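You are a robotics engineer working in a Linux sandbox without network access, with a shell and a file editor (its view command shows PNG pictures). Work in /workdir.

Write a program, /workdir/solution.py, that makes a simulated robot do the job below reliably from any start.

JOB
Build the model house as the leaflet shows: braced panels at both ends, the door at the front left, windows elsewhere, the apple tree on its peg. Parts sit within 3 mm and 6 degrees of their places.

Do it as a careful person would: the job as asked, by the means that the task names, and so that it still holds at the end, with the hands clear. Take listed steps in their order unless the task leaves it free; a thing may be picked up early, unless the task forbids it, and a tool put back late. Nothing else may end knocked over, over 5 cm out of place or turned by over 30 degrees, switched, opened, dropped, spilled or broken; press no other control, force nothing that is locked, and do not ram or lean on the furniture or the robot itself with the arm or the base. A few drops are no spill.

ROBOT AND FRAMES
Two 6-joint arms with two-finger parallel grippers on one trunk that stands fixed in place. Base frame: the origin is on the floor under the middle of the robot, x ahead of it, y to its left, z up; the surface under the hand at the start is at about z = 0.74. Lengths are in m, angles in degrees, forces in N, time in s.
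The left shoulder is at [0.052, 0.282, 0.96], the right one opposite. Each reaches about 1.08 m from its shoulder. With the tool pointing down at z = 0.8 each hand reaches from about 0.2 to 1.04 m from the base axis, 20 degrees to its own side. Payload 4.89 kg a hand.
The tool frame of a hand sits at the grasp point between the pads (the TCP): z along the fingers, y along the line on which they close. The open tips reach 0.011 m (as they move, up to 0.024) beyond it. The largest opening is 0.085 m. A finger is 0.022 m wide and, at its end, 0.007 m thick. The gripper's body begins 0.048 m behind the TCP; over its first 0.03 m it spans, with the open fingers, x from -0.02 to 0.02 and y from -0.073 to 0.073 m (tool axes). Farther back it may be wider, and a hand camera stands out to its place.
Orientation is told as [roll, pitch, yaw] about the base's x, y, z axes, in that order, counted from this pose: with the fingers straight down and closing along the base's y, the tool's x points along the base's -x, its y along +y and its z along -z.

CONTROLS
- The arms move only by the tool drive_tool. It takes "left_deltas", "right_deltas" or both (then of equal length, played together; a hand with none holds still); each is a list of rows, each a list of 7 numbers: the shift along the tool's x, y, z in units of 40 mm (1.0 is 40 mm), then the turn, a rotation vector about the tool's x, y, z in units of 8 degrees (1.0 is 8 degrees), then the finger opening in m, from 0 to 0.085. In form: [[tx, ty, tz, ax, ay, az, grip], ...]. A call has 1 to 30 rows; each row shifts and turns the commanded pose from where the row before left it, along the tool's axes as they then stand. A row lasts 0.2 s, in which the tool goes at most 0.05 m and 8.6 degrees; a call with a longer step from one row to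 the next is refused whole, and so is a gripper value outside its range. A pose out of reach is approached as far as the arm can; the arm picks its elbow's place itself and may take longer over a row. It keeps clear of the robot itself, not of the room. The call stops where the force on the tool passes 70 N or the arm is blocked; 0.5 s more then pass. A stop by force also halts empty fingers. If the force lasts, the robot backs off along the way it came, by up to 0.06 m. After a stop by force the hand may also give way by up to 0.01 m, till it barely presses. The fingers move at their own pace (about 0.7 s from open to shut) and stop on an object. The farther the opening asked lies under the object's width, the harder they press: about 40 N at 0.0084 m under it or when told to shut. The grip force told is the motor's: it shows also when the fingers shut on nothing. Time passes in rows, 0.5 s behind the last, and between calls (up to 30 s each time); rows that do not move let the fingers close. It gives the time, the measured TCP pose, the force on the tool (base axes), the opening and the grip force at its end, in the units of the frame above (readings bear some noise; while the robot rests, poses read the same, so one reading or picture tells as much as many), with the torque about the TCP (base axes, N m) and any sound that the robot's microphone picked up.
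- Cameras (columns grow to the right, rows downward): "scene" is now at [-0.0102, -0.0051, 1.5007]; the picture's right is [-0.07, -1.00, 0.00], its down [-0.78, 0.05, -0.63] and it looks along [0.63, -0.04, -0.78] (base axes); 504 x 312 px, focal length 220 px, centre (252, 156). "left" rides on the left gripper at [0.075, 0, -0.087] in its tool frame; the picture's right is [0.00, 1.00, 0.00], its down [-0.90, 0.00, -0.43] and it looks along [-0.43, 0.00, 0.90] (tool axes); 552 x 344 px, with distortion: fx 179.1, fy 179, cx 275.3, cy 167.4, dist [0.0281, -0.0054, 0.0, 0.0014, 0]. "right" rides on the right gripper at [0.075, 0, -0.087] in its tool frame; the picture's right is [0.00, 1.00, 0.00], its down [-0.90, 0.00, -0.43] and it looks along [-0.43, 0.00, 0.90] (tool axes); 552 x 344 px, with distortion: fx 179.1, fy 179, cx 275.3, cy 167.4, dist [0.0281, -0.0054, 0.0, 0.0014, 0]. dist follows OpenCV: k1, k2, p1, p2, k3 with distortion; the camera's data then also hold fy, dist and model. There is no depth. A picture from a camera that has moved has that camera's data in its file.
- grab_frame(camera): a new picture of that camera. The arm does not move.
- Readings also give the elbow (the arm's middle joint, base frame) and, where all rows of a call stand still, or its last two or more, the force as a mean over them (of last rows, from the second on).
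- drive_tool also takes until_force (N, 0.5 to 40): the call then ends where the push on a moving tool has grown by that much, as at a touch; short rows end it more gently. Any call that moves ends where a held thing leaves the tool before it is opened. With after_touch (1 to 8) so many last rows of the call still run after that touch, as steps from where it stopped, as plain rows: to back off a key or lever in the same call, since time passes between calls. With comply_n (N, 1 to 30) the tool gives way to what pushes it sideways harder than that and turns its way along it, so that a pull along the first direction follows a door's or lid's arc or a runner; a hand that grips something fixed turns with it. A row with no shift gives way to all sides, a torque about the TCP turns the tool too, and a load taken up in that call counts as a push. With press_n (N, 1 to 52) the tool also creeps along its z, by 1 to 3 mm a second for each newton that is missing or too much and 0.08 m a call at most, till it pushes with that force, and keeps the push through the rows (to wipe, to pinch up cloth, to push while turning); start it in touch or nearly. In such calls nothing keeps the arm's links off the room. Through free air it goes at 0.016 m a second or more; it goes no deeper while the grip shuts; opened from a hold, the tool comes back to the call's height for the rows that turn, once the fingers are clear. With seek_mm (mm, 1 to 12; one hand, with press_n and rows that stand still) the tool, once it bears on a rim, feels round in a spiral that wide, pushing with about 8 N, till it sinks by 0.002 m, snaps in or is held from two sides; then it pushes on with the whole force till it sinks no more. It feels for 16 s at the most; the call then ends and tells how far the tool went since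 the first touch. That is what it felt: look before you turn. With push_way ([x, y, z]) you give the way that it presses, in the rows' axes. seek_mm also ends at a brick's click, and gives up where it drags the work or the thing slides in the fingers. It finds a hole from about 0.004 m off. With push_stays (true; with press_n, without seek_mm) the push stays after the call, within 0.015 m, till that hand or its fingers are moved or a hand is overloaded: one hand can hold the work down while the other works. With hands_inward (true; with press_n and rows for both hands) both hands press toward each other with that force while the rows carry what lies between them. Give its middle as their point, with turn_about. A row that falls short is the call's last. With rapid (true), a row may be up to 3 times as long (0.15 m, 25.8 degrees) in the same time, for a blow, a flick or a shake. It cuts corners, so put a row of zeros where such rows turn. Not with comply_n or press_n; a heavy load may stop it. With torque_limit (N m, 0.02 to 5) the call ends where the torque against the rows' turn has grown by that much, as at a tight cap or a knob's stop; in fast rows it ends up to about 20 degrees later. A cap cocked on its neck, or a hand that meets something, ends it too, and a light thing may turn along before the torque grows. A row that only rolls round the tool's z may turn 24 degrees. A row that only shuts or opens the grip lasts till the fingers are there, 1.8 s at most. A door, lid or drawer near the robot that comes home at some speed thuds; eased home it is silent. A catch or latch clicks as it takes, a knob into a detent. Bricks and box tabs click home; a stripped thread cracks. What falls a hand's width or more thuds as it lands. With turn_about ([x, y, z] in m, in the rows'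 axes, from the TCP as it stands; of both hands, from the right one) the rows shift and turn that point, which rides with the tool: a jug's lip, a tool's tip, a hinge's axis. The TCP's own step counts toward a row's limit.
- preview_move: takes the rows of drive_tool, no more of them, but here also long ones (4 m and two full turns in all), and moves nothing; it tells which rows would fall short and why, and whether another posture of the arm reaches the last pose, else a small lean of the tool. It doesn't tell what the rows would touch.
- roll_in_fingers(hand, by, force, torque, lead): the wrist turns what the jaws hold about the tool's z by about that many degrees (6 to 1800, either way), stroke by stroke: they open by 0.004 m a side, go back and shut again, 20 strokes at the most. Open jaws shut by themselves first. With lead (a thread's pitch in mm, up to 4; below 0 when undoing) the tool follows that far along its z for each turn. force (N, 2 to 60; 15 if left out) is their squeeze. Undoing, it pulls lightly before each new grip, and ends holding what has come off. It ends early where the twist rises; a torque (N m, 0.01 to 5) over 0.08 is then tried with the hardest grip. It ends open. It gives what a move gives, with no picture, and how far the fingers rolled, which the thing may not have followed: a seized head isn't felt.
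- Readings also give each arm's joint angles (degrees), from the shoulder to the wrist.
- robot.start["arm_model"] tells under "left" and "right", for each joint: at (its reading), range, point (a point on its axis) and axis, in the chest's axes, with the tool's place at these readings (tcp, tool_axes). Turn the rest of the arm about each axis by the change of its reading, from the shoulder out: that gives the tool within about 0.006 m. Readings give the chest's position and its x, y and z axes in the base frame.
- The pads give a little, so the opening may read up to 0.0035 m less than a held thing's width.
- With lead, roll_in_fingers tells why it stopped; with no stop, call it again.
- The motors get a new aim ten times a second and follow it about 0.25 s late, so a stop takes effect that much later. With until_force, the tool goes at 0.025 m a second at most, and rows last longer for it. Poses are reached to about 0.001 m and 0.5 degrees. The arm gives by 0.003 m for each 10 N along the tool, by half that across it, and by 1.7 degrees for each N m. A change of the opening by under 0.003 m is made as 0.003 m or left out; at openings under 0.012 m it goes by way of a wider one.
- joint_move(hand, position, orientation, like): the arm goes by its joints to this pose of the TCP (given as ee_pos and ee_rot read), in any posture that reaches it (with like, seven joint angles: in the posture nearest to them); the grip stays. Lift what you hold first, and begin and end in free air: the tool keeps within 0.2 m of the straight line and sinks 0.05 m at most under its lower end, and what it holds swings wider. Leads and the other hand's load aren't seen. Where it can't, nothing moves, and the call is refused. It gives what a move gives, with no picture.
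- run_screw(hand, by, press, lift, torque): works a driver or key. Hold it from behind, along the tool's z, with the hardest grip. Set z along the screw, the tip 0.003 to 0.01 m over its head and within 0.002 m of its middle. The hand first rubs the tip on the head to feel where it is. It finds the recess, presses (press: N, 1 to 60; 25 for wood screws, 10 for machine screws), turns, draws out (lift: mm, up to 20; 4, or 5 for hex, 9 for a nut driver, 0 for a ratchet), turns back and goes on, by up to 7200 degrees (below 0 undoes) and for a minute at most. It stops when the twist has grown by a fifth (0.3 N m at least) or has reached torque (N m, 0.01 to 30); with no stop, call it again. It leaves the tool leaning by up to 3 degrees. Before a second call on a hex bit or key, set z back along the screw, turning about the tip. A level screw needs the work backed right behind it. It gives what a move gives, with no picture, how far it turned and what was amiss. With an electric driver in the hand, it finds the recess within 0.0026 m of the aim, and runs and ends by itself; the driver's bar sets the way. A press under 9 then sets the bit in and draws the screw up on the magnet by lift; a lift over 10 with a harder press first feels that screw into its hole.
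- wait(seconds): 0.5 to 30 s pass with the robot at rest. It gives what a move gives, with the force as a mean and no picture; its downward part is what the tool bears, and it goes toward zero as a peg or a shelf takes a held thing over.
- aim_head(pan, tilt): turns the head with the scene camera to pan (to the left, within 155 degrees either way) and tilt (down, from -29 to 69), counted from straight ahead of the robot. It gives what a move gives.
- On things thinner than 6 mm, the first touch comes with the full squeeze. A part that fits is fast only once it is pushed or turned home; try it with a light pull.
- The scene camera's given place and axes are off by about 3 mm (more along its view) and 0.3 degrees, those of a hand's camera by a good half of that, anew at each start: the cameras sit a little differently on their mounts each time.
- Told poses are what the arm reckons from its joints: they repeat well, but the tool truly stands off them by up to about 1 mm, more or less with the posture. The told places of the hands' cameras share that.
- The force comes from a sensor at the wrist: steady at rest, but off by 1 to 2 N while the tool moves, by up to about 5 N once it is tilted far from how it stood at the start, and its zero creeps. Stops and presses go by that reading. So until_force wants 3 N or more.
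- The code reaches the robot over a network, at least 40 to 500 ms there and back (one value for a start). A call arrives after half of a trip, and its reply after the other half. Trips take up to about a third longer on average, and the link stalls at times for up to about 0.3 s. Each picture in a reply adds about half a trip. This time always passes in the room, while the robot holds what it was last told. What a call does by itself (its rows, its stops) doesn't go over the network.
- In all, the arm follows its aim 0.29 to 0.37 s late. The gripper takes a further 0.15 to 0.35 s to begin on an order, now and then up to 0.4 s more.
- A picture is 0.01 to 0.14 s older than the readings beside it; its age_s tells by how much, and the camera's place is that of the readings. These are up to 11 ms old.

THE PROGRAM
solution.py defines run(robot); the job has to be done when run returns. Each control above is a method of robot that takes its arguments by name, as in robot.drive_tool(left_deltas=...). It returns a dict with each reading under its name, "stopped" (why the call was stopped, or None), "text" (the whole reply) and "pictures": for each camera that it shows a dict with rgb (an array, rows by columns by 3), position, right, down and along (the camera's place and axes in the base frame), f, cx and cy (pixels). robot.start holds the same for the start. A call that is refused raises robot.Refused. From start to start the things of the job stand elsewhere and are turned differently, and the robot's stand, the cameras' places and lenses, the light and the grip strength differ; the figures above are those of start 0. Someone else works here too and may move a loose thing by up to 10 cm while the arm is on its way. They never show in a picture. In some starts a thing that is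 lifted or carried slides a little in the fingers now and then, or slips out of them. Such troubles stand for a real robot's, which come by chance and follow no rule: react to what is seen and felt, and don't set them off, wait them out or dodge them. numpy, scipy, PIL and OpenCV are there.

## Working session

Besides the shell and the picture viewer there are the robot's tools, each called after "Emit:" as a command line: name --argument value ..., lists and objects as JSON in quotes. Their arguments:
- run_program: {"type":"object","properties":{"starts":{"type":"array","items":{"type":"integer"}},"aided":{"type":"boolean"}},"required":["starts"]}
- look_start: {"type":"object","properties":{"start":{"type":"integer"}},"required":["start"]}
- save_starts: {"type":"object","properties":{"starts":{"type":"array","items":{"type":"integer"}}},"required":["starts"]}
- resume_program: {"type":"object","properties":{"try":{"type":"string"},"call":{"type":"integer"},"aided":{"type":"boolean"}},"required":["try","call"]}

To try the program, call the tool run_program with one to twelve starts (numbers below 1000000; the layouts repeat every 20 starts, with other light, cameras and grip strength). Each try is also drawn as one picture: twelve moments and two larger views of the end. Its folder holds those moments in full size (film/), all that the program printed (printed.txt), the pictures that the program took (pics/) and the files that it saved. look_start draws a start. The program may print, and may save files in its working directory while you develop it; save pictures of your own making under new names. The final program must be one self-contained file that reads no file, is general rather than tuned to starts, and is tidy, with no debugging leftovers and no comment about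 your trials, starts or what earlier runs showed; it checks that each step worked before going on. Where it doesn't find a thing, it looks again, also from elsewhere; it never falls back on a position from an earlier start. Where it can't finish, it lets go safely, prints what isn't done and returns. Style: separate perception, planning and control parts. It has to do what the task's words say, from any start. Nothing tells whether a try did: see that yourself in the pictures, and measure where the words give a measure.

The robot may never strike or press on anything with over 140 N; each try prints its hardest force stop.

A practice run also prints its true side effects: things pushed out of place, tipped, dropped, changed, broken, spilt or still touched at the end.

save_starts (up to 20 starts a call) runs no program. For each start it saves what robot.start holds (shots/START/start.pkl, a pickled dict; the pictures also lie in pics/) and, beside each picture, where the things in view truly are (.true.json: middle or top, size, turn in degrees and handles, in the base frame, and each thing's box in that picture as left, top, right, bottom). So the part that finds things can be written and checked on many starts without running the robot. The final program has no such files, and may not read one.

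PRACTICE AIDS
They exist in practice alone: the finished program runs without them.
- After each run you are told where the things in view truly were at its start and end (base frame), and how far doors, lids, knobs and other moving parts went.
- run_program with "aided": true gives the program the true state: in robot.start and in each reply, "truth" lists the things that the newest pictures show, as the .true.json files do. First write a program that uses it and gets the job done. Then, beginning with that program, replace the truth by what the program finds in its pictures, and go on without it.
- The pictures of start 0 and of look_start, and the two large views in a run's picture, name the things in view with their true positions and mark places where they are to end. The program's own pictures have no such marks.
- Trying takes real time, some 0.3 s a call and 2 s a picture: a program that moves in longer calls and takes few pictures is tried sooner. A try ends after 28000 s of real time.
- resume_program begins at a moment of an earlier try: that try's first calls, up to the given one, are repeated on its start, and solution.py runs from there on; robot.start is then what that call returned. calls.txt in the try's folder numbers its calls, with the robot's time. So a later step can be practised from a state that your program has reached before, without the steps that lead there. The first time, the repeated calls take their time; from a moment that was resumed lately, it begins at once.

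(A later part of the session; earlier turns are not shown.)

View /workdir/runs/011_start2/film.png

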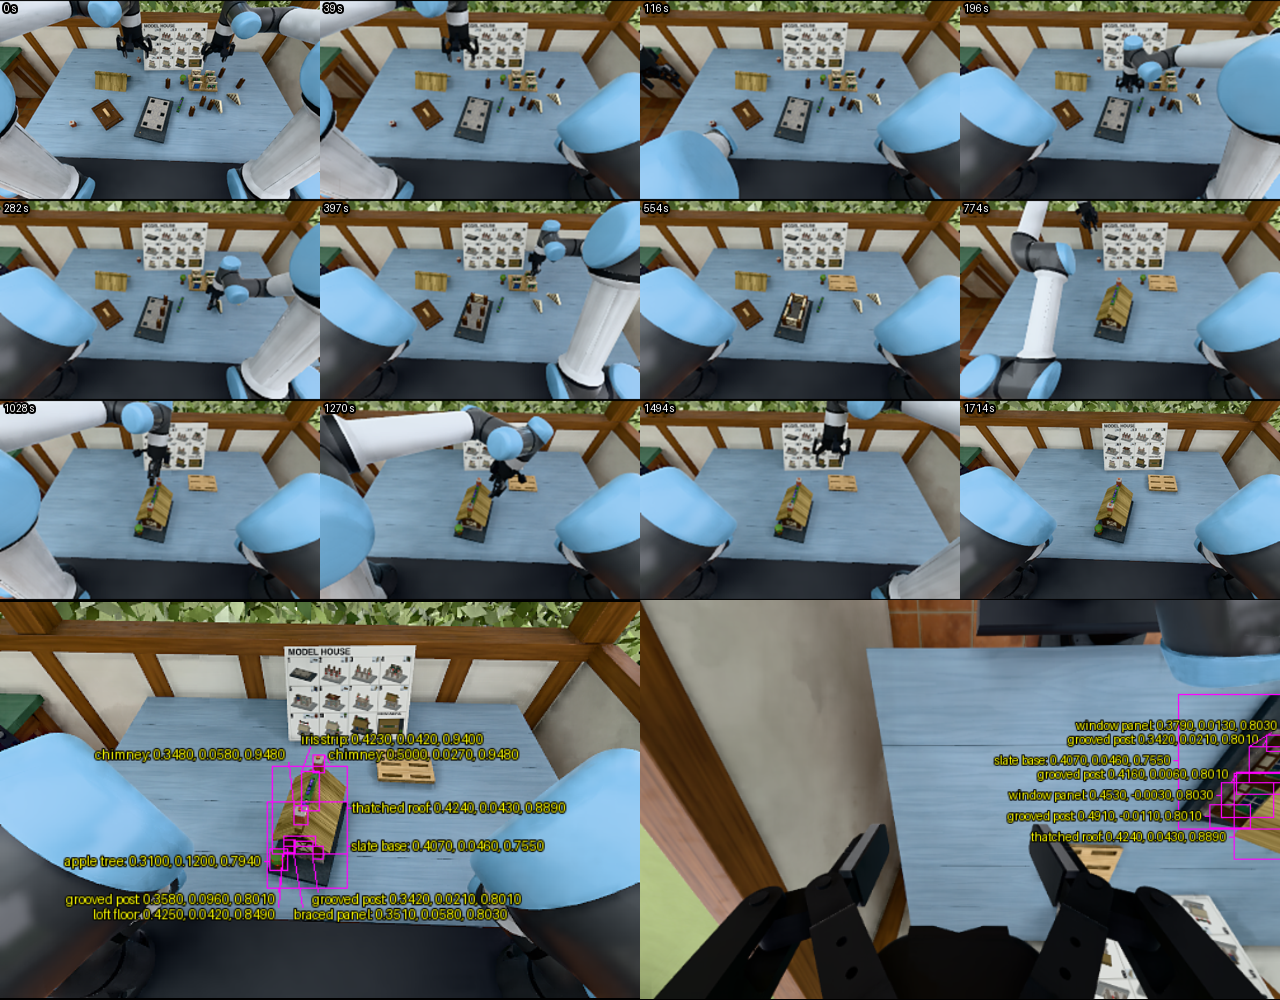

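```bash
cd /workdir && sed -n '1,300p' runs/011_start2/log.txt | cut -c1-170
```

```text
  39.1 locate leaflet True p8 (900.1 -61.6 740.0 y-87.0 t0.0) [3.34 4.22] e0.92  5s
  39.1 locate base True p8 (425.4 40.4 740.0 y168.1 t0.0) [4.93 6.22] e0.61 TRUE [-1.3  2.   0. ] y-0 t0 6s
  39.1 locate rack True p8 (679.9 -251.2 740.0 y88.4 t0.0) [4.44 8.58] e0.53  4s
  39.1 locate roof True p8 (673.8 336.2 740.0 y85.1 t0.0) [4.9  5.48] e0.68  3s
  39.1 locate loft floor True p8 (425.4 320.1 740.0 y-138.3 t0.0) [3.89 4.64] e0.70 TRUE [-0.4  2.9 -0.4] y0 t0 3s
  39.1 locate gable True p8 (554.6 -425.5 740.0 y-52.3 t0.0) [2.96 5.01] e0.61 TRUE [-0.6 -2.5  0.7] y-2 t0 3s
  39.1 locate gable True p8 (498.0 -318.6 740.0 y106.8 t0.0) [2.46 4.32] e0.62 TRUE [ 1.  -1.4  0.7] y0 t0 3s
  39.1 locate ridge strip True p8 (504.3 -99.2 740.0 y161.8 t0.0) [3.88 6.41] e0.55  3s
  39.1 locate post True p8 (640.5 -24.3 740.0 y-36.5 t0.0) [3.67 6.27] e0.71 TRUE [-0.5  1.3  0.5] y-1 t0 4s
  39.1 locate post True p8 (656.5 -485.2 740.0 y-155.1 t0.0) [2.2  4.23] e0.71 TRUE [-0.5  1.2  0.5] y0 t0 4s
  39.1 locate post True p8 (508.5 -227.5 740.0 y174.3 t0.0) [2.53 3.68] e0.73 TRUE [-0.5  0.5  0.5] y-1 t0 4s
  39.1 locate post True p8 (748.3 -385.6 740.0 y-138.3 t0.0) [2.03 4.04] e0.64 TRUE [-0.3  0.6  0.5] y0 t0 4s
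  39.1 locate post True p8 (437.0 -157.8 740.0 y-171.1 t0.0) [1.4  2.23] e0.64 TRUE [0.  0.8 0.5] y0 t0 5s
  39.1 locate post True p8 (483.6 -269.6 740.0 y165.4 t0.0) [1.25 2.28] e0.74 TRUE [0.4 0.6 0.5] y-2 t0 4s
  39.1 locate apple tree True p8 (681.9 -121.5 740.0 y-29.1 t0.0) [3.61 6.03] e0.68  3s
  39.1 locate chimney True p8 (887.4 191.4 740.0 y-33.0 t0.0) [1.94 3.01] e0.73  4s
  39.1 locate chimney True p8 (349.5 484.3 740.0 y111.7 t0.0) [1.31 1.73] e0.80  3s
 107.8 mount 7 d[1.2 0.4 -4.2|-0.2 -0.1 0.0] (425.0 41.9 740.0 y168.1 t0.0)
 159.6 mount 7 d[0.6 0.8 -3.6|-0.0 -0.0 0.0] (424.5 42.4 740.0 y168.1 t0.0)
 185.3   follow rack True p26 d[-1.7 -0.3 0.0|0.0 0.0 -0.0] [2.75 2.92] e0.91 
 185.3   follow braced panel True p26 d[-0.3 0.2 0.0|0.0 0.0 -0.0] [1.6  3.16] e0.78 TRUE [0.2 0.1 0.4] y-0 t0
 185.3   follow braced panel True p26 d[0.0 0.2 0.0|0.0 0.0 0.1] [1.89 2.86] e0.86 TRUE [-0.3  0.3  0.4] y-1 t0
 185.3   follow window panel True p26 d[-0.4 0.3 0.0|0.0 0.0 -0.2] [1.68 2.97] e0.69 TRUE [0.4 0.6 0.4] y-0 t0
 185.3   follow window panel True p26 d[0.2 0.3 0.0|0.0 0.0 0.0] [1.53 2.86] e0.81 TRUE [0.3 0.3 0.4] y-0 t0
 185.3   follow window panel True p26 d[-0.0 0.4 0.0|0.0 0.0 -0.0] [1.44 3.16] e0.81 TRUE [ 0.9 -0.1  0.4] y-0 t0
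 185.3   follow door panel True p26 d[0.0 0.4 0.0|0.0 0.0 -0.2] [1.37 2.96] e0.68 TRUE [0.9 0.5 0.4] y-0 t0
 185.3 DO install 0 post right g[ 0.  0. 60.] w22 lean 0>0  p26 real 216
 197.7   follow base True p27 d[-0.0 -0.3 0.0|0.0 0.0 -0.0] [0.67 0.94] e0.99 TRUE [-0.5 -0.3  0. ] y-0 t0
 201.5   follow post True p28 d[-0.0 -0.3 -0.0|-0.0 0.0 -0.0] [0.48 0.54] e0.93 TRUE [0.  0.5 0.5] y0 t0
 210.0   held p29 [-0.26 -0.22 -0.39] [ 0.18  0.32 -0.03] w0.0220 [0.63 0.65] e0.80 TRUE [-0.2  0.   0. ] y-0 t1
 210.0   follow base True p29 d[0.0 0.0 0.0|0.0 0.0 0.0] [0.62 0.87] e0.99 TRUE [-0.5 -0.3  0. ] y-0 t0
 213.8   lower d[-0.3 0.2 0.3|-0.1 0.2 0.0] F [1.0, -0.3, 0.3] [0.05, 0.09, 0.01]
 216.5   follow base True p30 d[-0.3 0.4 0.0|0.0 0.0 -0.0] [0.69 0.93] e0.98 TRUE [-0.7  0.2  0. ] y-0 t0
 216.5   follow post True p30 d[0.4 0.0 0.3|-0.0 -0.2 0.0] [0.47 0.53] e0.96 TRUE [-0.1  0.7  0.2] y-0 t0
 216.5 DO install 1 post right g[ 0.  0. 60.] w22 lean 0>0  p30 real 250
 223.7   follow base True p31 d[0.5 -0.4 0.0|0.0 0.0 -0.0] [0.88 1.13] e0.99 TRUE [-0.2 -0.3  0. ] y-0 t0
 226.9   follow post True p32 d[-0.4 0.7 0.0|0.0 0.0 -1.0] [0.5  0.54] e0.90 TRUE [-0.6  0.5  0.5] y1 t0
 236.5   held p33 [-0.48  0.3  -0.09] [-0.25  0.06  0.04] w0.0220 [0.63 0.65] e0.80 TRUE [-0.3 -0.   0.3] y1 t1
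 236.5   follow base True p33 d[-0.3 -0.0 0.0|0.0 0.0 -0.0] [0.68 0.81] e0.99 TRUE [-0.5 -0.2  0. ] y-0 t0
 240.2   lower d[0.1 0.6 0.1|-0.4 0.1 -0.2] F [0.5, 0.3, -0.2] [-0.03, 0.06, 0.02]
 242.8   follow base True p34 d[0.2 -0.1 0.0|0.0 0.0 0.1] [0.85 1.06] e0.98 TRUE [-0.2 -0.3  0. ] y-0 t0
 242.8   follow post True p34 d[0.4 0.0 0.3|-0.2 -0.2 -0.3] [0.46 0.52] e0.93 TRUE [ 0.1 -0.6  0.2] y0 t0
 242.8 DO install 2 post right g[ 0.  0. 60.] w22 lean 0>0  p34 real 277
 247.0   follow base True p35 d[-0.1 0.0 0.0|0.0 0.0 -0.1] [0.89 1.1 ] e0.99 TRUE [-0.4 -0.3  0. ] y-0 t0
 251.8   follow post True p36 d[0.3 -0.2 -0.0|-0.0 -0.0 -1.1] [0.49 0.54] e0.93 TRUE [-0.2  0.3  0.5] y-0 t0
 261.2   held p37 [-0.1   0.2  -0.43] [-0.1   0.38 -0.01] w0.0220 [0.63 0.65] e0.82 TRUE [-0.6 -0.6 -0.9] y0 t1
 261.2   follow base True p37 d[-0.3 -0.3 0.0|0.0 0.0 -0.0] [0.59 0.77] e0.99 TRUE [-0.8 -0.5  0. ] y-0 t0
 264.9   lower d[-0.2 -0.1 0.5|0.1 0.1 0.3] F [-0.6, -0.3, 0.0] [0.03, -0.06, 0.01]
 267.4   follow base True p38 d[0.2 0.3 0.0|0.0 0.0 0.0] [0.79 0.99] e0.99 TRUE [-0.5 -0.2  0. ] y-0 t0
 267.4   follow post True p38 d[-0.0 0.1 0.4|0.2 -0.1 0.4] [0.48 0.53] e0.89 TRUE [ 0.4 -0.1  0.1] y0 t0
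 267.4 DO install 3 post right g[ 0.  0. 60.] w22 lean 0>0  p38 real 308
 272.4   follow base True p39 d[0.4 0.1 0.0|0.0 0.0 0.0] [0.89 1.2 ] e0.98 TRUE [-0.2 -0.1  0. ] y-0 t0
 277.2   follow post True p40 d[-0.0 -0.2 0.0|-0.0 -0.0 -1.8] [0.49 0.54] e0.93 TRUE [0.4 0.4 0.5] y-1 t0
 287.5   held p41 [-0.26  0.05 -0.29] [ 0.29  0.24 -0.07] w0.0220 [0.63 0.64] e0.85 TRUE [-0.3 -0.7 -0.5] y0 t0
 287.5   follow base True p41 d[-0.2 0.1 0.0|0.0 0.0 -0.0] [0.8 1.1] e0.92 TRUE [-0.3  0.   0. ] y-0 t0
 291.3   lower d[0.1 0.2 0.4|0.1 -0.1 0.0] F [0.8, 0.5, 0.6] [-0.04, 0.02, 0.02]
 293.8   follow base True p42 d[0.1 -0.1 0.0|0.0 0.0 -0.0] [0.9  1.16] e0.96 TRUE [-0.2 -0.   0. ] y-0 t0
 293.8   follow post True p42 d[-0.3 0.6 0.3|0.2 0.1 -0.1] [0.47 0.52] e0.92 TRUE [0.3 0.4 0.2] y-0 t0
 293.8 DO install 4 post right g[ 0.  0. 60.] w22 lean 0>0  p42 real 337
 298.7   follow base True p43 d[0.1 -0.2 0.0|0.0 0.0 -0.0] [0.94 1.2 ] e0.99 TRUE [-0.2 -0.3  0. ] y-0 t0
 303.7   follow post True p44 d[-0.6 -0.9 -0.0|-0.0 0.0 -0.1] [0.5  0.54] e0.93 TRUE [-0.2 -0.4  0.5] y0 t0
 316.3   held p45 [-0.13  0.49 -0.  ] [-0.23  0.1   0.06] w0.0220 [0.63 0.65] e0.80 TRUE [ 0.1 -1.1  0.3] y-0 t0
 316.3   follow base True p45 d[-0.1 0.1 0.0|0.0 0.0 0.0] [0.85 1.12] e0.98 TRUE [-0.2 -0.1  0. ] y-0 t0
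 320.0   lower d[-0.1 -0.1 0.1|0.1 -0.0 -0.1] F [0.1, 0.4, 1.0] [0.03, 0.0, 0.01]
 322.5   follow base True p46 d[-0.1 0.1 0.0|0.0 0.0 -0.0] [0.95 1.18] e0.99 TRUE [-0.3 -0.   0. ] y-0 t0
 322.5   follow post True p46 d[0.4 -0.0 0.2|0.1 -0.2 -0.3] [0.47 0.51] e0.92 TRUE [-0.1 -0.3  0.3] y0 t0
 322.5 DO install 5 post right g[ 0.  0. 60.] w22 lean 0>0  p46 real 372
 327.7   follow base True p47 d[-0.1 -0.2 0.0|0.0 0.0 0.1] [0.94 1.16] e0.99 TRUE [-0.5 -0.2  0. ] y-0 t0
 333.3   follow post True p48 d[-0.1 -0.6 -0.0|0.0 -0.0 0.1] [0.48 0.54] e0.94 TRUE [-0.4  0.7  0.5] y0 t0
 346.0   held p49 [-0.8   0.29 -0.52] [0.17 0.1  0.  ] w0.0220 [0.63 0.65] e0.78 TRUE [-0.1 -0.8  0.1] y0 t0
 346.0   follow base True p49 d[0.0 -0.1 0.0|0.0 0.0 -0.1] [0.84 1.06] e0.97 TRUE [-0.5 -0.2  0. ] y-0 t0
 349.2   lower d[-0.0 0.3 11.1|0.1 0.2 -0.1] F [-0.5, 0.7, 0.8] [0.03, 0.01, 0.02]
 349.2   held p50 [ 0.68 -0.1   0.07] [-0.03  0.25  0.02] w0.0220 [0.63 0.64] e0.77 TRUE [-0.4  0.2 -0.5] y0 t0
 349.2   follow base True p50 d[-0.1 0.0 0.0|0.0 0.0 0.0] [0.79 1.  ] e0.99 TRUE [-0.6 -0.2  0. ] y-0 t0
 352.5   lower d[-0.5 0.1 0.1|0.0 -0.0 -0.2] F [0.0, 0.3, 0.1] [-0.04, 0.0, 0.0]
 354.9   follow base True p51 d[0.1 0.0 0.0|0.0 0.0 -0.0] [0.93 1.14] e0.99 TRUE [-0.5 -0.1  0. ] y-0 t0
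 354.9   follow post True p51 d[-0.2 0.4 0.3|0.0 -0.2 -0.6] [0.48 0.53] e0.92 TRUE [-0.5  0.3  0.2] y0 t0
 354.9 DO install 6 braced panel right g[ 0.  0. 55.] w12 lean 0>0  p51 real 413
 360.3   follow base True p52 d[-0.1 0.3 0.0|0.0 0.0 0.1] [0.87 1.01] e0.94 TRUE [-0.5  0.2  0. ] y-0 t0
 360.3   follow post True p52 d[0.1 0.2 0.2|0.1 0.1 0.1] [0.55 0.58] e0.94 TRUE [0.2 0.6 0.1] y-0 t0
 360.3   follow post True p52 d[0.0 -0.2 0.1|0.0 -0.0 -0.0] [0.31 0.37] e0.89 TRUE [-0.1  0.3  0.1] y-0 t0
 365.4   follow rack True p53 d[0.9 0.2 0.0|0.0 0.0 0.0] [0.82 0.89] e0.79 
 365.4   follow braced panel True p53 d[-0.2 0.1 0.0|0.0 0.0 0.2] [0.08 0.27] e0.92 TRUE [-0.  -0.5  0.4] y-1 t0
 375.2   held p54 [ 0.13  0.6  -0.02] [-0.17  0.04  0.23] w0.0119 [0.17 0.28] e0.80 TRUE [-0.1 -0.7 -0.1] y0 t0
 375.2   follow base True p54 d[0.3 0.2 0.0|0.0 0.0 -0.2] [0.82 0.97] e0.96 TRUE [-0.3  0.3  0. ] y-0 t0
 378.5   lower d[-0.1 -0.0 64.8|-0.2 0.2 0.1] F [0.7, 0.0, 1.2] [0.02, 0.05, 0.02]
 378.5   held p55 [-0.12  0.12 -0.02] [-0.18  0.06  0.11] w0.0119 [0.16 0.28] e0.74 TRUE [ 0.4 -0.6  0.5] y0 t1
 378.5   follow base True p55 d[0.2 -0.0 0.0|0.0 0.0 0.0] [0.78 0.93] e0.93 TRUE [-0.1  0.2  0. ] y-0 t0
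 384.7   lower d[0.5 -0.5 -0.3|0.2 -0.2 -0.1] F [0.3, 0.5, 0.1] [-0.07, 0.02, 0.02]
 387.1   follow base True p56 d[-0.1 -0.1 0.0|0.0 0.0 0.1] [0.74 0.9 ] e0.97 TRUE [-0.2  0.2  0. ] y-0 t0
 387.1   follow braced panel True p56 d[-0.0 -0.6 0.1|0.1 0.1 0.1] [0.08 0.2 ] e0.97 TRUE [-0.3 -0.5  0.3] y-0 t0
 387.1 DO install 7 braced panel right g[ 0.  0. 55.] w12 lean 0>0  p56 real 453
 391.4   follow base True p57 d[-0.3 0.1 0.0|0.0 0.0 0.0] [0.93 1.05] e0.98 TRUE [-0.5  0.4  0. ] y-0 t0
 391.4   follow post True p57 d[0.0 0.0 0.1|0.0 -0.2 0.3] [0.54 0.59] e0.94 TRUE [-0.5  0.8  0.1] y0 t0
 391.4   follow post True p57 d[-0.0 -0.6 0.1|0.1 0.0 -0.0] [0.33 0.38] e0.96 TRUE [ 0.3 -0.1  0. ] y0 t0
 396.9   follow rack True p58 d[-0.3 -0.0 0.0|0.0 0.0 -0.1] [0.65 0.71] e0.97 
 396.9   follow braced panel True p58 d[0.0 -0.1 0.0|0.0 0.0 0.3] [0.27 0.27] e0.88 TRUE [ 0.3 -0.5  0.4] y-1 t0
 407.3   held p59 [-0.52  0.76  0.03] [-0.12 -0.1   0.04] w0.0119 [0.27 0.28] e0.82 TRUE [ 0.2 -0.8 -0. ] y-0 t0
 407.3   follow base True p59 d[0.3 -0.2 0.0|0.0 0.0 0.0] [0.89 1.02] e0.96 TRUE [-0.2  0.1  0. ] y-0 t0
 413.8   lower d[-0.1 0.0 -0.2|0.3 0.1 -0.3] F [0.0, 0.1, 0.4] [0.0, -0.05, 0.02]
 416.2   follow base True p60 d[-0.1 -0.1 0.0|0.0 0.0 -0.0] [0.82 0.94] e0.88 TRUE [-0.4  0.1  0. ] y-0 t0
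 416.2   follow braced panel True p60 d[-0.1 -0.4 0.1|0.1 -0.2 -0.3] [0.2 0.2] e0.97 TRUE [ 0.1 -0.4  0.3] y0 t0
 416.2 DO install 8 window panel right g[ 0.  0. 55.] w12 lean 0>0  p60 real 487
 421.4   follow base True p61 d[0.6 -0.0 0.0|0.0 0.0 -0.1] [0.63 0.8 ] e0.98 TRUE [ 0.2 -0.1  0. ] y-0 t0
 421.4   follow post True p61 d[-0.3 0.6 0.2|0.0 -0.1 -0.3] [0.51 0.6 ] e0.88 TRUE [ 0.6 -0.2 -0.1] y0 t0
 421.4   follow post True p61 d[0.2 -0.0 0.1|-0.0 0.1 0.2] [0.35 0.37] e0.91 TRUE [ 0.3 -0.3  0.1] y0 t0
 426.1   follow rack True p62 d[-1.2 -0.4 0.0|0.0 0.0 0.2] [0.77 0.84] e0.87 
 426.1   follow window panel True p62 d[0.0 -0.1 0.0|0.0 0.0 -0.0] [0.13 0.27] e0.96 TRUE [0.6 0.5 0.4] y-1 t0
 435.0   held p63 [0.27 0.11 0.1 ] [0.   0.01 0.08] w0.0119 [0.18 0.27] e0.79 TRUE [-0.5  0.3  0.9] y-0 t0
 435.0   follow base True p63 d[-0.6 0.0 0.0|0.0 0.0 0.0] [0.58 0.75] e0.98 TRUE [-0.5  0.1  0. ] y-0 t0
 441.2   lower d[0.9 -0.2 -0.3|-0.2 -0.4 0.1] F [0.4, 0.7, 0.2] [-0.1, -0.01, 0.02]
 443.7   follow base True p64 d[0.3 -0.2 0.0|0.0 0.0 -0.0] [0.52 0.7 ] e0.96 TRUE [-0.2 -0.2  0. ] y-0 t0
 443.7   follow window panel True p64 d[0.5 0.1 -0.1|-0.0 0.1 -0.0] [0.08 0.2 ] e0.98 TRUE [-0.4 -0.4  0.4] y0 t0
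 443.7 DO install 9 window panel right g[ 0.  0. 55.] w12 lean 0>0  p64 real 519
 448.3   follow base True p65 d[-0.2 0.1 0.0|0.0 0.0 -0.0] [0.85 0.96] e0.99 TRUE [-0.3 -0.1  0. ] y-0 t0
 448.3   follow post True p65 d[-0.3 0.7 0.1|-0.2 -0.0 -0.5] [0.34 0.37] e0.83 TRUE [ 0.4  0.2 -0.1] y0 t0
 448.3   follow post True p65 d[-0.6 -0.1 -0.0|0.0 0.0 0.1] [0.54 0.6 ] e0.88 TRUE [-0.6  0.7  0.1] y-0 t0
 454.4   follow rack True p66 d[0.3 0.2 0.0|0.0 0.0 -0.2] [1.19 1.21] e0.82 
 454.4   follow window panel True p66 d[-0.2 -0.4 0.0|0.0 0.0 0.1] [0.24 0.27] e0.94 TRUE [-0.   0.8  0.4] y-0 t0
 463.5   held p67 [ 0.24 -0.26  0.16] [ 0.08  0.05 -0.  ] w0.0119 [0.27 0.28] e0.88 TRUE [-0.8 -0.3  0.6] y-0 t0
 463.5   follow base True p67 d[-0.1 0.0 0.0|0.0 0.0 0.2] [0.73 0.85] e0.97 TRUE [-0.4  0.   0. ] y-0 t0
 469.9   lower d[0.6 -0.3 -0.3|-0.2 -0.4 -0.0] F [-0.1, 0.7, 0.3] [-0.11, -0.08, 0.01]
 472.4   follow base True p68 d[-0.0 -0.1 0.0|0.0 0.0 -0.1] [0.66 0.77] e0.98 TRUE [-0.4 -0.1  0. ] y-0 t0
 472.4   follow window panel True p68 d[0.5 -0.1 -0.0|0.0 0.1 0.1] [0.2 0.2] e0.96 TRUE [-0.2 -0.3  0.4] y-0 t0
 472.4 DO install 10 window panel right g[ 0.  0. 55.] w12 lean 0>0  p68 real 556
 477.2   follow base True p69 d[-0.2 0.1 0.0|0.0 0.0 -0.1] [0.8  0.86] e0.97 TRUE [-0.6  0.1  0. ] y-0 t0
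 477.2   follow post True p69 d[0.2 -0.2 0.0|0.0 0.1 0.1] [0.34 0.36] e0.84 TRUE [-0.5  0.5  0.1] y0 t0
 477.2   follow post True p69 d[0.1 -0.4 0.0|-0.2 0.0 0.3] [0.52 0.58] e0.92 TRUE [-0.1 -0.2  0.2] y-0 t0
 483.2   follow rack True p70 d[0.4 -0.1 0.0|0.0 0.0 -0.0] [1.27 1.3 ] e0.99 
 483.2   follow window panel True p70 d[-0.0 -0.2 0.0|0.0 0.0 -0.0] [0.15 0.27] e0.90 TRUE [0.1 0.6 0.4] y-0 t0
 493.8   held p71 [ 0.15 -0.25  0.13] [ 0.12 -0.07 -0.07] w0.0119 [0.19 0.28] e0.86 TRUE [-0.8  0.2  0.7] y-0 t0
 493.8   follow base True p71 d[0.2 0.2 0.0|0.0 0.0 0.0] [0.66 0.71] e0.96 TRUE [-0.4  0.2  0. ] y-0 t0
 496.9   lower d[0.5 0.2 66.0|0.2 -0.2 0.2] F [0.5, 0.2, 1.1] [-0.03, 0.11, 0.03]
 496.9   held p72 [-0.22  0.08  0.  ] [0.01 0.01 0.18] w0.0119 [0.18 0.27] e0.88 TRUE [-1.  -0.3  0.4] y1 t0
 496.9   follow base True p72 d[-0.1 -0.2 0.0|0.0 0.0 0.0] [0.64 0.68] e0.97 TRUE [-0.5  0.   0. ] y-0 t0
 499.6   lower d[0.7 -0.7 66.0|-0.3 -0.4 0.0] F [0.0, -0.2, 0.5] [0.03, 0.02, 0.02]
 499.6   held p73 [-0.19 -0.27  0.03] [ 0.06 -0.07  0.04] w0.0119 [0.19 0.28] e0.84 TRUE [-1.   0.1  0.4] y1 t1
 499.6   follow base True p73 d[-0.2 0.2 0.0|0.0 0.0 -0.0] [0.63 0.68] e0.95 TRUE [-0.6  0.2  0. ] y-0 t0
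 502.2   lower d[-0.3 0.3 66.1|0.2 0.3 0.1] F [0.5, -0.6, 0.5] [0.07, 0.09, 0.02]
 502.2   held p74 [0.01 0.27 0.04] [0.02 0.06 0.14] w0.0119 [0.18 0.27] e0.89 TRUE [-0.5  0.4  0.3] y1 t0
 502.2   follow base True p74 d[0.2 -0.2 0.0|0.0 0.0 0.0] [0.64 0.68] e0.96 TRUE [-0.4  0.   0. ] y-0 t0
 508.3   lower d[-0.1 -0.2 -0.3|-0.3 0.1 -0.1] F [0.5, 0.8, 1.1] [-0.11, 0.03, 0.02]
 510.7   follow base True p75 d[-0.1 0.0 0.0|0.0 0.0 0.0] [0.6  0.67] e0.96 TRUE [-0.5  0.1  0. ] y-0 t0
 510.7   follow window panel True p75 d[-0.3 -0.3 0.2|0.0 0.0 0.2] [0.08 0.2 ] e0.94 TRUE [-0.6  0.3  0.2] y0 t0
 510.7 DO install 11 door panel right g[ 0.  0. 55.] w12 lean 0>0  p75 real 605
 515.0   follow base True p76 d[0.2 -0.0 0.0|0.0 0.0 -0.0] [0.52 0.59] e0.96 TRUE [-0.4 -0.   0. ] y-0 t0
 515.0   follow post True p76 d[0.2 0.1 0.2|-0.1 -0.1 0.2] [0.51 0.59] e0.85 TRUE [ 0.5  0.7 -0.1] y-0 t0
 515.0   follow post True p76 d[0.0 0.2 0.1|-0.1 0.0 -0.5] [0.26 0.31] e0.91 TRUE [-0.1 -0.2  0.2] y0 t0
 519.9   follow rack True p77 d[-2.9 0.2 0.0|0.0 0.0 -0.4] [0.91 0.97] e0.83 
 519.9   follow door panel True p77 d[0.1 -0.0 0.0|0.0 0.0 0.8] [0.27 0.27] e0.91 TRUE [0.6 2.9 0.4] y-1 t0
 528.7   held p78 [0.31 0.21 0.23] [-0.14  0.02  0.16] w0.0119 [0.26 0.28] e0.82 TRUE [-2.5  0.9  0.8] y0 t1
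< truncated 81 characters >E [-0.4 -0.1  0. ] y-0 t0
 531.8   lower d[-0.5 0.3 66.2|-0.0 -0.0 -0.0] F [0.2, -0.4, 1.0] [0.04, 0.05, 0.02]
 531.8   held p79 [ 0.71 -0.4   0.24] [ 0.07  0.06 -0.1 ] w0.0119 [0.26 0.27] e0.80 TRUE [-2.   0.2  0.4] y-0 t0
 531.8   follow base True p79 d[0.1 0.3 0.0|0.0 0.0 -0.0] [0.43 0.5 ] e0.96 TRUE [-0.3  0.2  0. ] y-0 t0
 534.5   lower d[0.3 -0.7 65.8|0.0 -0.1 0.1] F [-0.2, -0.5, 0.9] [0.04, -0.01, 0.01]
 534.5   held p80 [0.75 0.   0.16] [ 0.18  0.01 -0.04] w0.0119 [0.27 0.27] e0.83 TRUE [-1.4 -0.2  0.7] y-0 t0
 534.5   follow base True p80 d[-0.1 -0.2 0.0|0.0 0.0 -0.0] [0.44 0.5 ] e0.94 TRUE [-0.4  0.1  0. ] y-0 t0
 537.3   lower d[-0.1 0.5 65.6|0.3 -0.1 0.1] F [0.3, 0.1, 0.6] [-0.02, 0.07, 0.02]
 537.3   held p81 [0.32 0.16 0.06] [ 0.14  0.09 -0.05] w0.0119 [0.27 0.27] e0.86 TRUE [-1.2  0.6  0.8] y-0 t1
 537.3   follow base True p81 d[-0.1 -0.1 0.0|0.0 0.0 0.0] [0.44 0.5 ] e0.93 TRUE [-0.6 -0.1  0. ] y-0 t0
 543.4   lower d[0.3 -0.8 -0.6|-0.1 -0.2 0.3] F [0.3, -0.2, -0.5] [0.06, 0.0, 0.02]
 545.9   follow base True p82 d[0.0 0.1 0.0|0.0 0.0 0.0] [0.41 0.49] e0.94 TRUE [-0.5  0.   0. ] y-0 t0
 545.9   follow door panel True p82 d[-0.1 -0.8 0.0|0.2 0.0 0.3] [0.19 0.21] e0.94 TRUE [-0.8 -0.2  0.3] y-0 t0
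 545.9 DO install 12 loft floor left g[ 0.  0. 34.] w16 lean 0>0  p82 real 652
 560.4   follow base True p83 d[-0.5 0.2 0.0|0.0 0.0 -0.0] [0.78 0.86] e0.99 TRUE [-0.9  0.3  0. ] y-0 t0
 560.4   follow post True p83 d[-0.1 -0.5 0.1|-0.2 0.1 -0.7] [0.39 0.45] e0.91 TRUE [-0.6 -0.1 -0.2] y1 t0
 560.4   follow post True p83 d[-0.2 0.2 -0.0|0.2 -0.0 0.5] [0.41 0.44] e0.85 TRUE [-1.   1.   0.1] y-0 t0
 560.4   follow post True p83 d[0.5 -0.2 0.0|0.0 0.1 0.8] [0.25 0.3 ] e0.78 TRUE [-0.7  0.3 -0.1] y-1 t0
 560.4   follow post True p83 d[-0.0 -0.1 0.1|0.1 0.1 -0.2] [0.36 0.45] e0.66 TRUE [-0.1  1.  -0.2] y-0 t0
 560.4   follow post True p83 d[-0.1 -0.2 -0.0|0.0 0.0 1.0] [0.36 0.43] e0.75 TRUE [-0.5  1.   0.2] y-1 t0
 560.4   follow post True p83 d[0.3 -0.0 -0.0|0.0 0.0 -0.1] [0.26 0.3 ] e0.73 TRUE [-0.7  1.1  0.1] y0 t0
 565.1   follow loft floor True p84 d[-2.1 -1.8 0.0|0.0 0.0 0.2] [1.02 1.09] e0.99 TRUE [-0.8  0.2 -0.4] y0 t0
 573.3   held p85 [-0.01 -0.15  0.57] [ 0.01 -0.2  -0.24] w0.0161 [0.84 0.9 ] e0.93 TRUE [0.4 0.  0.1] y-0 t0
 573.3   follow base True p85 d[0.1 0.2 0.0|0.0 0.0 -0.0] [0.28 0.29] e0.94 TRUE [-0.8  0.5  0. ] y-0 t0
 576.9   lower d[-0.3 -0.0 0.1|0.0 0.2 -0.1] F [-1.2, 0.2, 0.2] [-0.03, -0.15, 0.01]
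 579.1   follow base True p86 d[0.1 0.2 0.0|0.0 0.0 -0.1] [0.32 0.32] e0.96 TRUE [-0.7  0.6  0. ] y0 t0
 579.1   follow loft floor True p86 d[-0.7 -0.0 0.2|-0.0 0.2 -0.2] [1.04 1.1 ] e0.92 TRUE [-0.4  0.3  0.4] y0 t0
 579.1 DO install 13 gable right g[ 0.  0. 44.] w14 lean 0>0  p86 real 686
 593.0   follow base True p87 d[0.1 -0.0 0.0|0.0 0.0 0.1] [0.37 0.39] e0.91 TRUE [-0.6  0.6  0. ] y-0 t0
 593.0   follow loft floor True p87 d[1.4 -0.8 -0.9|0.1 -0.5 0.0] [1.3  1.41] e0.90 TRUE [ 0.9 -0.8  1.4] y0 t0
 597.7   follow gable True p88 d[-1.1 -2.4 0.0|0.0 0.0 0.8] [0.37 0.38] e0.93 TRUE [-1.6 -1.   0.7] y-1 t0
 607.0   held p89 [ 1.4   0.22 -0.05] [0.   0.23 0.06] w0.0140 [0.33 0.33] e0.98 TRUE [-0.1 -1.  -0.6] y0 t0
 607.0   follow base True p89 d[0.2 -0.1 0.0|0.0 0.0 -0.1] [0.36 0.4 ] e0.92 TRUE [-0.4  0.4  0. ] y0 t0
 610.5   lower d[0.1 -0.2 0.2|-0.2 -0.1 -0.1] F [0.4, 0.0, 0.3] [0.02, 0.04, 0.01]
 612.9   follow base True p90 d[-0.2 -0.1 0.0|0.0 0.0 0.3] [0.39 0.42] e0.94 TRUE [-0.6  0.5  0. ] y-0 t0
 612.9   follow gable True p90 d[0.2 0.5 0.0|0.1 0.0 -0.2] [0.38 0.38] e0.97 TRUE [-0.2  0.3 -0.3] y0 t0
 612.9 DO install 14 gable right g[ 0.  0. 44.] w14 lean 0>0  p90 real 722
 616.2   follow base True p91 d[0.3 -0.1 0.0|0.0 0.0 0.1] [0.58 0.59] e0.92 TRUE [-0.3  0.3  0. ] y-0 t0
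 616.2   follow loft floor True p91 d[-0.8 0.6 0.5|0.1 0.3 -0.3] [1.2  1.32] e0.83 TRUE [-0.5 -0.4  0.8] y0 t0
 622.9   follow gable True p92 d[1.0 -0.6 0.0|0.0 0.0 -1.5] [0.37 0.38] e0.98 TRUE [-0.7 -1.3  0.7] y-0 t0
 633.1   held p93 [ 1.17  0.4  -0.16] [-0.04  0.27  0.14] w0.0140 [0.33 0.33] e0.98 TRUE [-0.2 -0.8 -0.3] y0 t0
 633.1   follow base True p93 d[-0.0 -0.1 0.0|0.0 0.0 -0.3] [0.56 0.58] e0.96 TRUE [-0.4  0.1  0. ] y-0 t0
 636.5   lower d[0.2 -0.2 -0.4|-0.4 -0.2 -0.3] F [0.4, -0.1, -0.1] [0.03, 0.07, 0.02]
 639.0   follow base True p94 d[-0.1 0.0 0.0|0.0 0.0 0.0] [0.56 0.58] e0.94 TRUE [-0.5  0.2  0. ] y-0 t0
 639.0   follow gable True p94 d[0.2 -0.6 -0.1|-0.1 0.0 -0.2] [0.38 0.38] e0.91 TRUE [ 0.5 -0.3 -0.2] y-0 t0
 639.0 DO install 15 roof left g[ 0.  0. 92.] w18 lean 0>0  p94 real 755
 652.0   follow base True p95 d[-1.0 0.2 0.0|0.0 0.0 0.1] [0.4  0.41] e0.98 TRUE [-1.5  0.7  0. ] y-0 t0
 652.0   follow gable True p95 d[0.3 0.4 -0.2|-0.0 0.0 0.1] [0.94 1.1 ] e0.93 TRUE [-0.7  0.9 -0.2] y0 t0
 652.0   follow gable True p95 d[-0.6 -0.1 0.0|-0.0 -0.1 0.1] [0.42 0.42] e0.99 TRUE [ 0.2  0.2 -0.3] y-1 t0
 657.6   follow roof True p96 d[3.1 -1.5 0.0|0.0 0.0 -0.2] [0.73 0.77] e0.93 
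 666.3   held p97 [-0.22 -0.15  0.25] [-0.04  0.11  0.04] w0.0178 [0.59 0.61] e0.92 
 666.3   follow base True p97 d[0.4 -0.4 0.0|0.0 0.0 0.1] [0.04 0.04] e0.93 TRUE [-1.2  0.2  0. ] y-0 t0
 670.9   lower d[0.4 -0.6 -0.8|-0.2 -0.1 0.1] F [-1.6, 0.5, 0.6] [0.05, -0.21, -0.02]
 673.1   follow base True p98 d[-0.2 0.2 0.0|0.0 0.0 -0.1] [0.13 0.14] e0.98 TRUE [-1.3  0.4  0. ] y-0 t0
 673.1   follow roof True p98 d[0.4 -0.3 -0.1|-0.0 -0.2 0.2] [0.75 0.78] e0.94 
 673.1 DO install 16 ridge strip right g[-5.  0. 29.] w16 lean 15>15  p98 real 792
 687.1   follow base True p99 d[0.3 -0.1 0.0|0.0 0.0 -0.2] [0.04 0.06] e0.94 TRUE [-1.1  0.2  0. ] y-0 t0
 687.1   follow roof True p99 d[0.1 0.2 -0.1|-0.0 -0.0 0.1] [0.97 1.01] e0.98 
 691.7   follow ridge strip True p100 d[-0.8 0.9 0.0|-0.0 -0.0 -0.0] [0.78 0.96] e0.72 
 699.8   held p101 [ 0.42 -0.01 -0.12] [0.   0.17 0.03] w0.0161 [0.71 0.88] e0.73 
 699.8   follow base True p101 d[0.8 -0.1 0.0|0.0 0.0 0.1] [0.03 0.04] e0.97 TRUE [-0.3 -0.   0. ] y-0 t0
 703.3   lower d[0.0 0.5 0.4|0.0 0.0 -0.1] F [0.9, 0.1, 0.8] [-0.01, 0.1, 0.04]
 705.6   follow base True p102 d[0.4 0.3 0.0|0.0 0.0 -0.2] [0.02 0.03] e0.95 TRUE [0.1 0.1 0. ] y0 t0
 705.6   follow ridge strip True p102 d[0.1 0.0 0.1|0.0 -0.0 0.1] [0.76 0.96] e0.77 
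 705.6 DO install 17 chimney left g[ 0. -2. 35.] w24 lean 15>15  p102 real 828
 719.4   follow base True p103 d[0.0 0.0 0.0|0.0 0.0 0.0] [0. 0.] e0.50 TRUE [0.1 0.1 0. ] y0 t0
 719.4   follow roof True p103 d[1.2 -0.2 -0.6|0.0 -0.1 0.2] [0.89 0.92] e0.98 
 724.8   follow chimney True p104 d[2.8 -1.7 0.0|0.0 0.0 0.5] [0.57 0.62] e0.98 
 734.7   held p105 [ 0.15 -0.09 -0.17] [-0.   -0.19 -0.02] w0.0245 [0.54 0.7 ] e0.75 
 734.7   follow base True p105 d[0.0 0.0 0.0|0.0 0.0 0.0] [0. 0.] e0.50 TRUE [0.1 0.1 0. ] y0 t0
 738.4   lower d[0.1 0.5 0.3|0.2 0.1 0.2] F [-1.1, 0.6, 1.1] [-0.07, -0.09, 0.02]
 740.8   follow base True p106 d[0.0 0.0 0.0|0.0 0.0 0.0] [0. 0.] e0.50 TRUE [0.1 0.1 0. ] y0 t0
 740.8   follow chimney True p106 d[0.4 -0.0 0.2|-0.3 -0.0 0.4] [0.54 0.61] e0.98 
 740.8 DO install 18 chimney left g[ 0.  2. 35.] w24 lean 15>15  p106 real 863
 747.4   follow base True p107 d[0.0 0.0 0.0|0.0 0.0 0.0] [0. 0.] e0.50 TRUE [0.1 0.1 0. ] y0 t0
 747.4   follow roof True p107 d[-0.2 0.2 -0.1|0.1 0.3 -0.1] [0.52 0.55] e0.97 
 753.3    CALL 358 []   ['left hand out of reach, approached as far as the arm can: row 21 (row 21: joint 3 at its end (1 is at the shoulder); short by 0.008 m and 1.0 de
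 760.7   follow chimney True p108 d[2.4 3.7 0.0|0.0 0.0 0.4] [0.73 0.84] e0.88 
 760.7 DO install 18 chimney left g[ 0.  2. 35.] w24 lean 15>15  p108 real 880
 768.4   follow base True p109 d[0.0 0.0 0.0|0.0 0.0 0.0] [0. 0.] e0.50 TRUE [0.1 0.1 0. ] y0 t0
 768.4   follow roof True p109 d[-0.0 -0.0 -0.1|0.0 0.1 0.0] [0.52 0.55] e0.97 
 774.4    CALL 365 []   ['left hand out of reach, approached as far as the arm can: row 22 (row 22: joint 3 at its end (1 is at the shoulder); short by 0.013 m and 1.0 de
 782.2   follow chimney True p110 d[-0.0 0.4 0.0|0.0 0.0 0.6] [0.72 0.85] e0.93 
 795.0   held p111 [-0.19  0.21  0.51] [-0.01 -0.4   0.02] w0.0245 [0.75 0.85] e0.83 
 795.0   follow base True p111 d[0.0 0.0 0.0|0.0 0.0 0.0] [0. 0.] e0.50 TRUE [0.1 0.1 0. ] y0 t0
 798.9   lower d[0.3 -0.0 -0.5|0.5 -0.1 -0.3] F [-1.4, 0.3, 1.5] [-0.04, -0.21, 0.01]
 801.4   follow base True p112 d[0.0 0.0 0.0|0.0 0.0 0.0] [0. 0.] e0.50 TRUE [0.1 0.1 0. ] y0 t0
 801.4   follow chimney True p112 d[0.2 0.8 -0.0|-0.2 0.1 -0.2] [0.72 0.83] e0.96 
 801.4 DO install 19 apple tree right g[ 0.  0. 63.] w41 lean 0>0  p112 real 931
 822.1   follow base True p113 d[-1.3 0.0 0.0|0.0 0.0 0.1] [0.46 0.49] e0.92 TRUE [-1.2  0.5  0. ] y-0 t0
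 827.7   follow apple tree True p114 d[0.3 0.1 0.0|0.0 0.0 0.0] [0.52 0.89] e0.60 
 840.4   held p115 [-0.03  0.07 -0.11] [-0.02  0.12  0.  ] w0.0416 [0.61 0.87] e0.47 
 840.4   follow base True p115 d[0.2 -0.3 0.0|0.0 0.0 0.1] [0.32 0.36] e0.94 TRUE [-1.1  0.1  0. ] y-0 t0
 844.3   lower d[0.8 -0.1 -0.1|0.0 -0.4 -0.4] F [0.0, -0.2, -0.1] [0.03, 0.0, 0.03]
 846.8   follow base True p116 d[-0.1 0.5 0.0|0.0 0.0 -0.1] [0.33 0.39] e0.93 TRUE [-1.1  0.5  0. ] y0 t0
 846.8   follow apple tree True p116 d[0.3 0.1 0.4|0.2 0.2 -0.0] [0.51 0.89] e0.73 
 880.8   follow base True p120 d[0.0 0.0 0.0|0.0 0.0 0.2] [1.32 1.56] e0.87 TRUE [-1.1  0.6  0. ] y-0 t0
 880.8   follow post True p120 d[-0.1 0.4 -0.0|0.1 0.1 -0.3] [0.34 0.38] e0.78 TRUE [-0.8  0.3 -0.2] y1 t0
 880.8   follow post True p120 d[-0.5 -0.1 -0.0|-0.0 0.1 -0.6] [0.09 0.12] e0.59 TRUE [-0.7  1.3  0.1] y0 t0
 880.8   follow post True p120 d[0.2 0.4 -0.0|0.3 -0.0 0.0] [0.35 0.45] e0.83 TRUE [-0.6  0.8 -0. ] y-1 t0
 880.8   follow post True p120 d[-0.5 -0.0 -0.0|-0.0 0.1 0.0] [0.26 0.31] e0.74 TRUE [-0.6  1.2 -0.1] y-0 t0
 880.8   follow post True p120 d[-0.2 0.4 -0.0|0.1 0.0 -0.3] [0.11 0.12] e0.64 TRUE [-1.   1.1  0.2] y-0 t0
 880.8   follow post True p120 d[-0.1 -0.5 -0.0|-0.1 0.1 1.2] [0.45 0.5 ] e0.77 TRUE [-0.4  1.3  0.1] y-1 t0
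 880.8   follow braced panel True p120 d[-0.4 1.7 0.2|0.3 0.0 0.4] [0.12 0.21] e0.74 TRUE [0.5 0.1 0.1] y-1 t0
 880.8   follow braced panel True p120 d[0.0 -1.8 0.2|-0.3 0.0 0.3] [0.2  0.34] e0.63 TRUE [-2.2  0.4  0.1] y-1 t0
 880.8   follow window panel True p120 d[0.0 0.1 -0.0|0.0 -0.0 -0.4] [0.03 0.07] e0.82 TRUE [-1.4  0.5  0.4] y1 t0
 880.8   follow window panel True p120 d[0.0 0.0 0.0|0.0 0.0 0.0] [0.03 0.06] e0.50 TRUE [-0.9  0.3  0.4] y-0 t0
 880.8   follow window panel True p120 d[-0.0 -0.3 -0.0|-0.0 0.0 -0.1] [0.03 0.07] e0.74 TRUE [-1.2  0.5  0.2] y0 t0
 880.8   follow door panel True p120 d[-0.0 -0.5 -0.1|-0.1 0.0 -0.3] [0.05 0.07] e0.81 TRUE [-1.4 -0.2  0.4] y-0 t0
 880.8   follow loft floor True p120 d[0.2 -0.0 0.1|-0.0 0.0 0.1] [0.07 0.12] e0.33 TRUE [-0.  -0.1  0.7] y0 t0
 880.8   follow gable True p120 d[0.0 0.0 0.0|0.0 0.0 0.0] [-0.    0.01] e0.50 TRUE [ 0.7  0.9 -0.2] y0 t0
 880.8   follow gable False p120 d[0.0 0.0 0.0|0.0 0.0 0.0] [-0.05  0.23] e0.50 TRUE [-0.4  0.1 -0.3] y0 t0
 880.8 PRINT Looking again: the gable is not where it should be.
 908.6   follow base True p124 d[-0.0 -0.1 0.0|0.0 0.0 0.0] [0.92 1.11] e0.95 TRUE [-1.1  0.5  0. ] y-0 t0
 908.6   follow rack True p124 d[0.4 -2.2 0.0|0.0 0.0 0.5] [1.06 1.29] e0.95 
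 908.6   follow gable True p124 d[0.0 0.0 0.0|0.0 0.0 0.0] [-0.06  0.08] e0.50 TRUE [-0.4  0.  -0.3] y0 t0
 936.3   follow base True p128 d[-0.0 0.1 0.0|0.0 0.0 0.1] [1.32 1.55] e0.88 TRUE [-1.1  0.6  0. ] y-0 t0
 936.3   follow post True p128 d[-0.1 0.2 -0.0|0.0 0.1 -2.2] [0.36 0.41] e0.85 TRUE [-0.9  0.4 -0.2] y3 t0
 936.3   follow post True p128 d[-0.2 -0.1 -0.0|-0.0 0.0 -0.3] [0.09 0.12] e0.53 TRUE [-0.6  1.3  0.1] y0 t0
 936.3   follow post True p128 d[0.1 0.1 -0.0|0.3 0.0 -0.2] [0.34 0.43] e0.92 TRUE [-0.6  0.8 -0. ] y-1 t0
 936.3   follow post True p128 d[0.2 0.3 -0.0|0.1 -0.0 0.0] [0.29 0.32] e0.63 TRUE [-0.4  1.3 -0.1] y-0 t0
 936.3   follow post True p128 d[-0.3 0.2 -0.0|0.0 0.0 -0.2] [0.1  0.13] e0.80 TRUE [-1.2  0.8  0.3] y-0 t0
 936.3   follow post True p128 d[0.1 -0.1 -0.0|-0.0 0.0 0.9] [0.42 0.51] e0.82 TRUE [-0.2  1.5  0.2] y-2 t0
 936.3   follow braced panel True p128 d[-0.7 0.2 0.1|0.1 0.0 0.4] [0.12 0.2 ] e0.63 TRUE [0.7 0.6 0.1] y-1 t0
 936.3   follow braced panel True p128 d[0.0 -0.2 0.0|-0.0 -0.0 -0.1] [0.19 0.32] e0.58 TRUE [-2.4  0.6  0. ] y-1 t0
 936.3   follow window panel True p128 d[-0.0 0.3 -0.0|0.1 0.0 0.0] [0.03 0.07] e0.79 TRUE [-1.4  0.7  0.5] y1 t0
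 936.3   follow window panel True p128 d[0.0 0.0 0.0|0.0 0.0 0.0] [0.03 0.05] e0.50 TRUE [-1.   0.4  0.4] y-0 t0
 936.3   follow window panel True p128 d[-0.0 0.1 0.0|0.0 0.0 -0.0] [0.03 0.07] e0.74 TRUE [-1.1  0.6  0.2] y0 t0
 936.3   follow door panel True p128 d[0.0 -0.0 -0.0|-0.0 0.0 -0.5] [0.04 0.07] e0.82 TRUE [-1.4 -0.2  0.4] y0 t0
 936.3   follow loft floor True p128 d[-0.0 0.0 0.0|0.0 0.1 0.1] [0.06 0.11] e0.33 TRUE [-0.1 -0.1  0.7] y0 t0
 936.3   follow gable True p128 d[0.0 0.0 0.0|0.0 0.0 0.0] [0.   0.01] e0.50 TRUE [ 0.7  0.8 -0.2] y0 t0
 936.3   follow gable False p128 d[0.0 0.0 0.0|0.0 0.0 0.0] [-0.07  0.22] e0.50 TRUE [-0.4  0.2 -0.3] y0 t0
 936.3 PRINT Looking again: the gable is not where it should be.
 964.1   follow base True p132 d[-0.0 -0.0 0.0|0.0 0.0 -0.0] [0.91 1.1 ] e0.96 TRUE [-1.1  0.6  0. ] y-0 t0
 964.1   follow rack True p132 d[0.2 0.1 0.0|0.0 0.0 -0.1] [1.07 1.28] e0.96 
 964.1   follow gable True p132 d[0.0 0.0 0.0|0.0 0.0 0.0] [-0.05  0.08] e0.50 TRUE [-0.5  0.1 -0.3] y0 t0
 991.4   follow base True p136 d[0.0 -0.0 0.0|0.0 0.0 -0.0] [1.3  1.55] e0.89 TRUE [-1.1  0.6  0. ] y-0 t0
 991.4   follow post True p136 d[-0.3 0.0 -0.0|0.0 0.1 -0.4] [0.36 0.41] e0.84 TRUE [-1.1  0.5 -0.1] y4 t0
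 991.4   follow post True p136 d[0.1 -0.2 -0.0|-0.0 -0.0 0.1] [0.08 0.13] e0.80 TRUE [-0.6  1.4  0.2] y0 t0
 991.4   follow post True p136 d[-0.3 0.1 -0.0|0.0 0.1 0.5] [0.34 0.44] e0.80 TRUE [-0.8  0.8  0. ] y-1 t0
 991.4   follow post True p136 d[-0.3 -0.2 -0.0|-0.0 0.1 0.0] [0.28 0.32] e0.61 TRUE [-0.8  1.2 -0.1] y-0 t0
 991.4   follow post True p136 d[-0.2 0.1 -0.0|0.0 0.0 -0.1] [0.1  0.13] e0.62 TRUE [-1.4  0.6  0.3] y-0 t0
 991.4   follow post True p136 d[-0.1 0.3 -0.0|-0.0 0.1 -0.1] [0.41 0.49] e0.80 TRUE [-0.6  1.4  0.2] y-2 t0
 991.4   follow braced panel True p136 d[-0.0 -0.2 -0.0|-0.0 0.0 -0.5] [0.12 0.21] e0.74 TRUE [0.6 0.7 0.1] y-1 t0
 991.4   follow braced panel True p136 d[0.0 -0.0 0.0|-0.0 -0.0 -0.4] [0.19 0.32] e0.68 TRUE [-2.5  0.4  0. ] y-0 t0
 991.4   follow window panel True p136 d[0.0 0.0 -0.0|0.0 -0.0 -0.0] [0.01 0.08] e0.70 TRUE [-1.4  0.7  0.5] y1 t0
 991.4   follow window panel True p136 d[0.0 0.0 0.0|0.0 0.0 0.0] [0.03 0.06] e0.50 TRUE [-0.9  0.3  0.4] y-0 t0
 991.4   follow window panel True p136 d[0.0 -0.2 -0.0|-0.0 -0.0 0.2] [0.04 0.08] e0.82 TRUE [-1.3  0.3  0.3] y0 t0
 991.4   follow door panel True p136 d[0.0 -0.3 -0.0|-0.1 -0.0 -0.0] [0.05 0.08] e0.79 TRUE [-1.5 -0.6  0.4] y0 t0
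```

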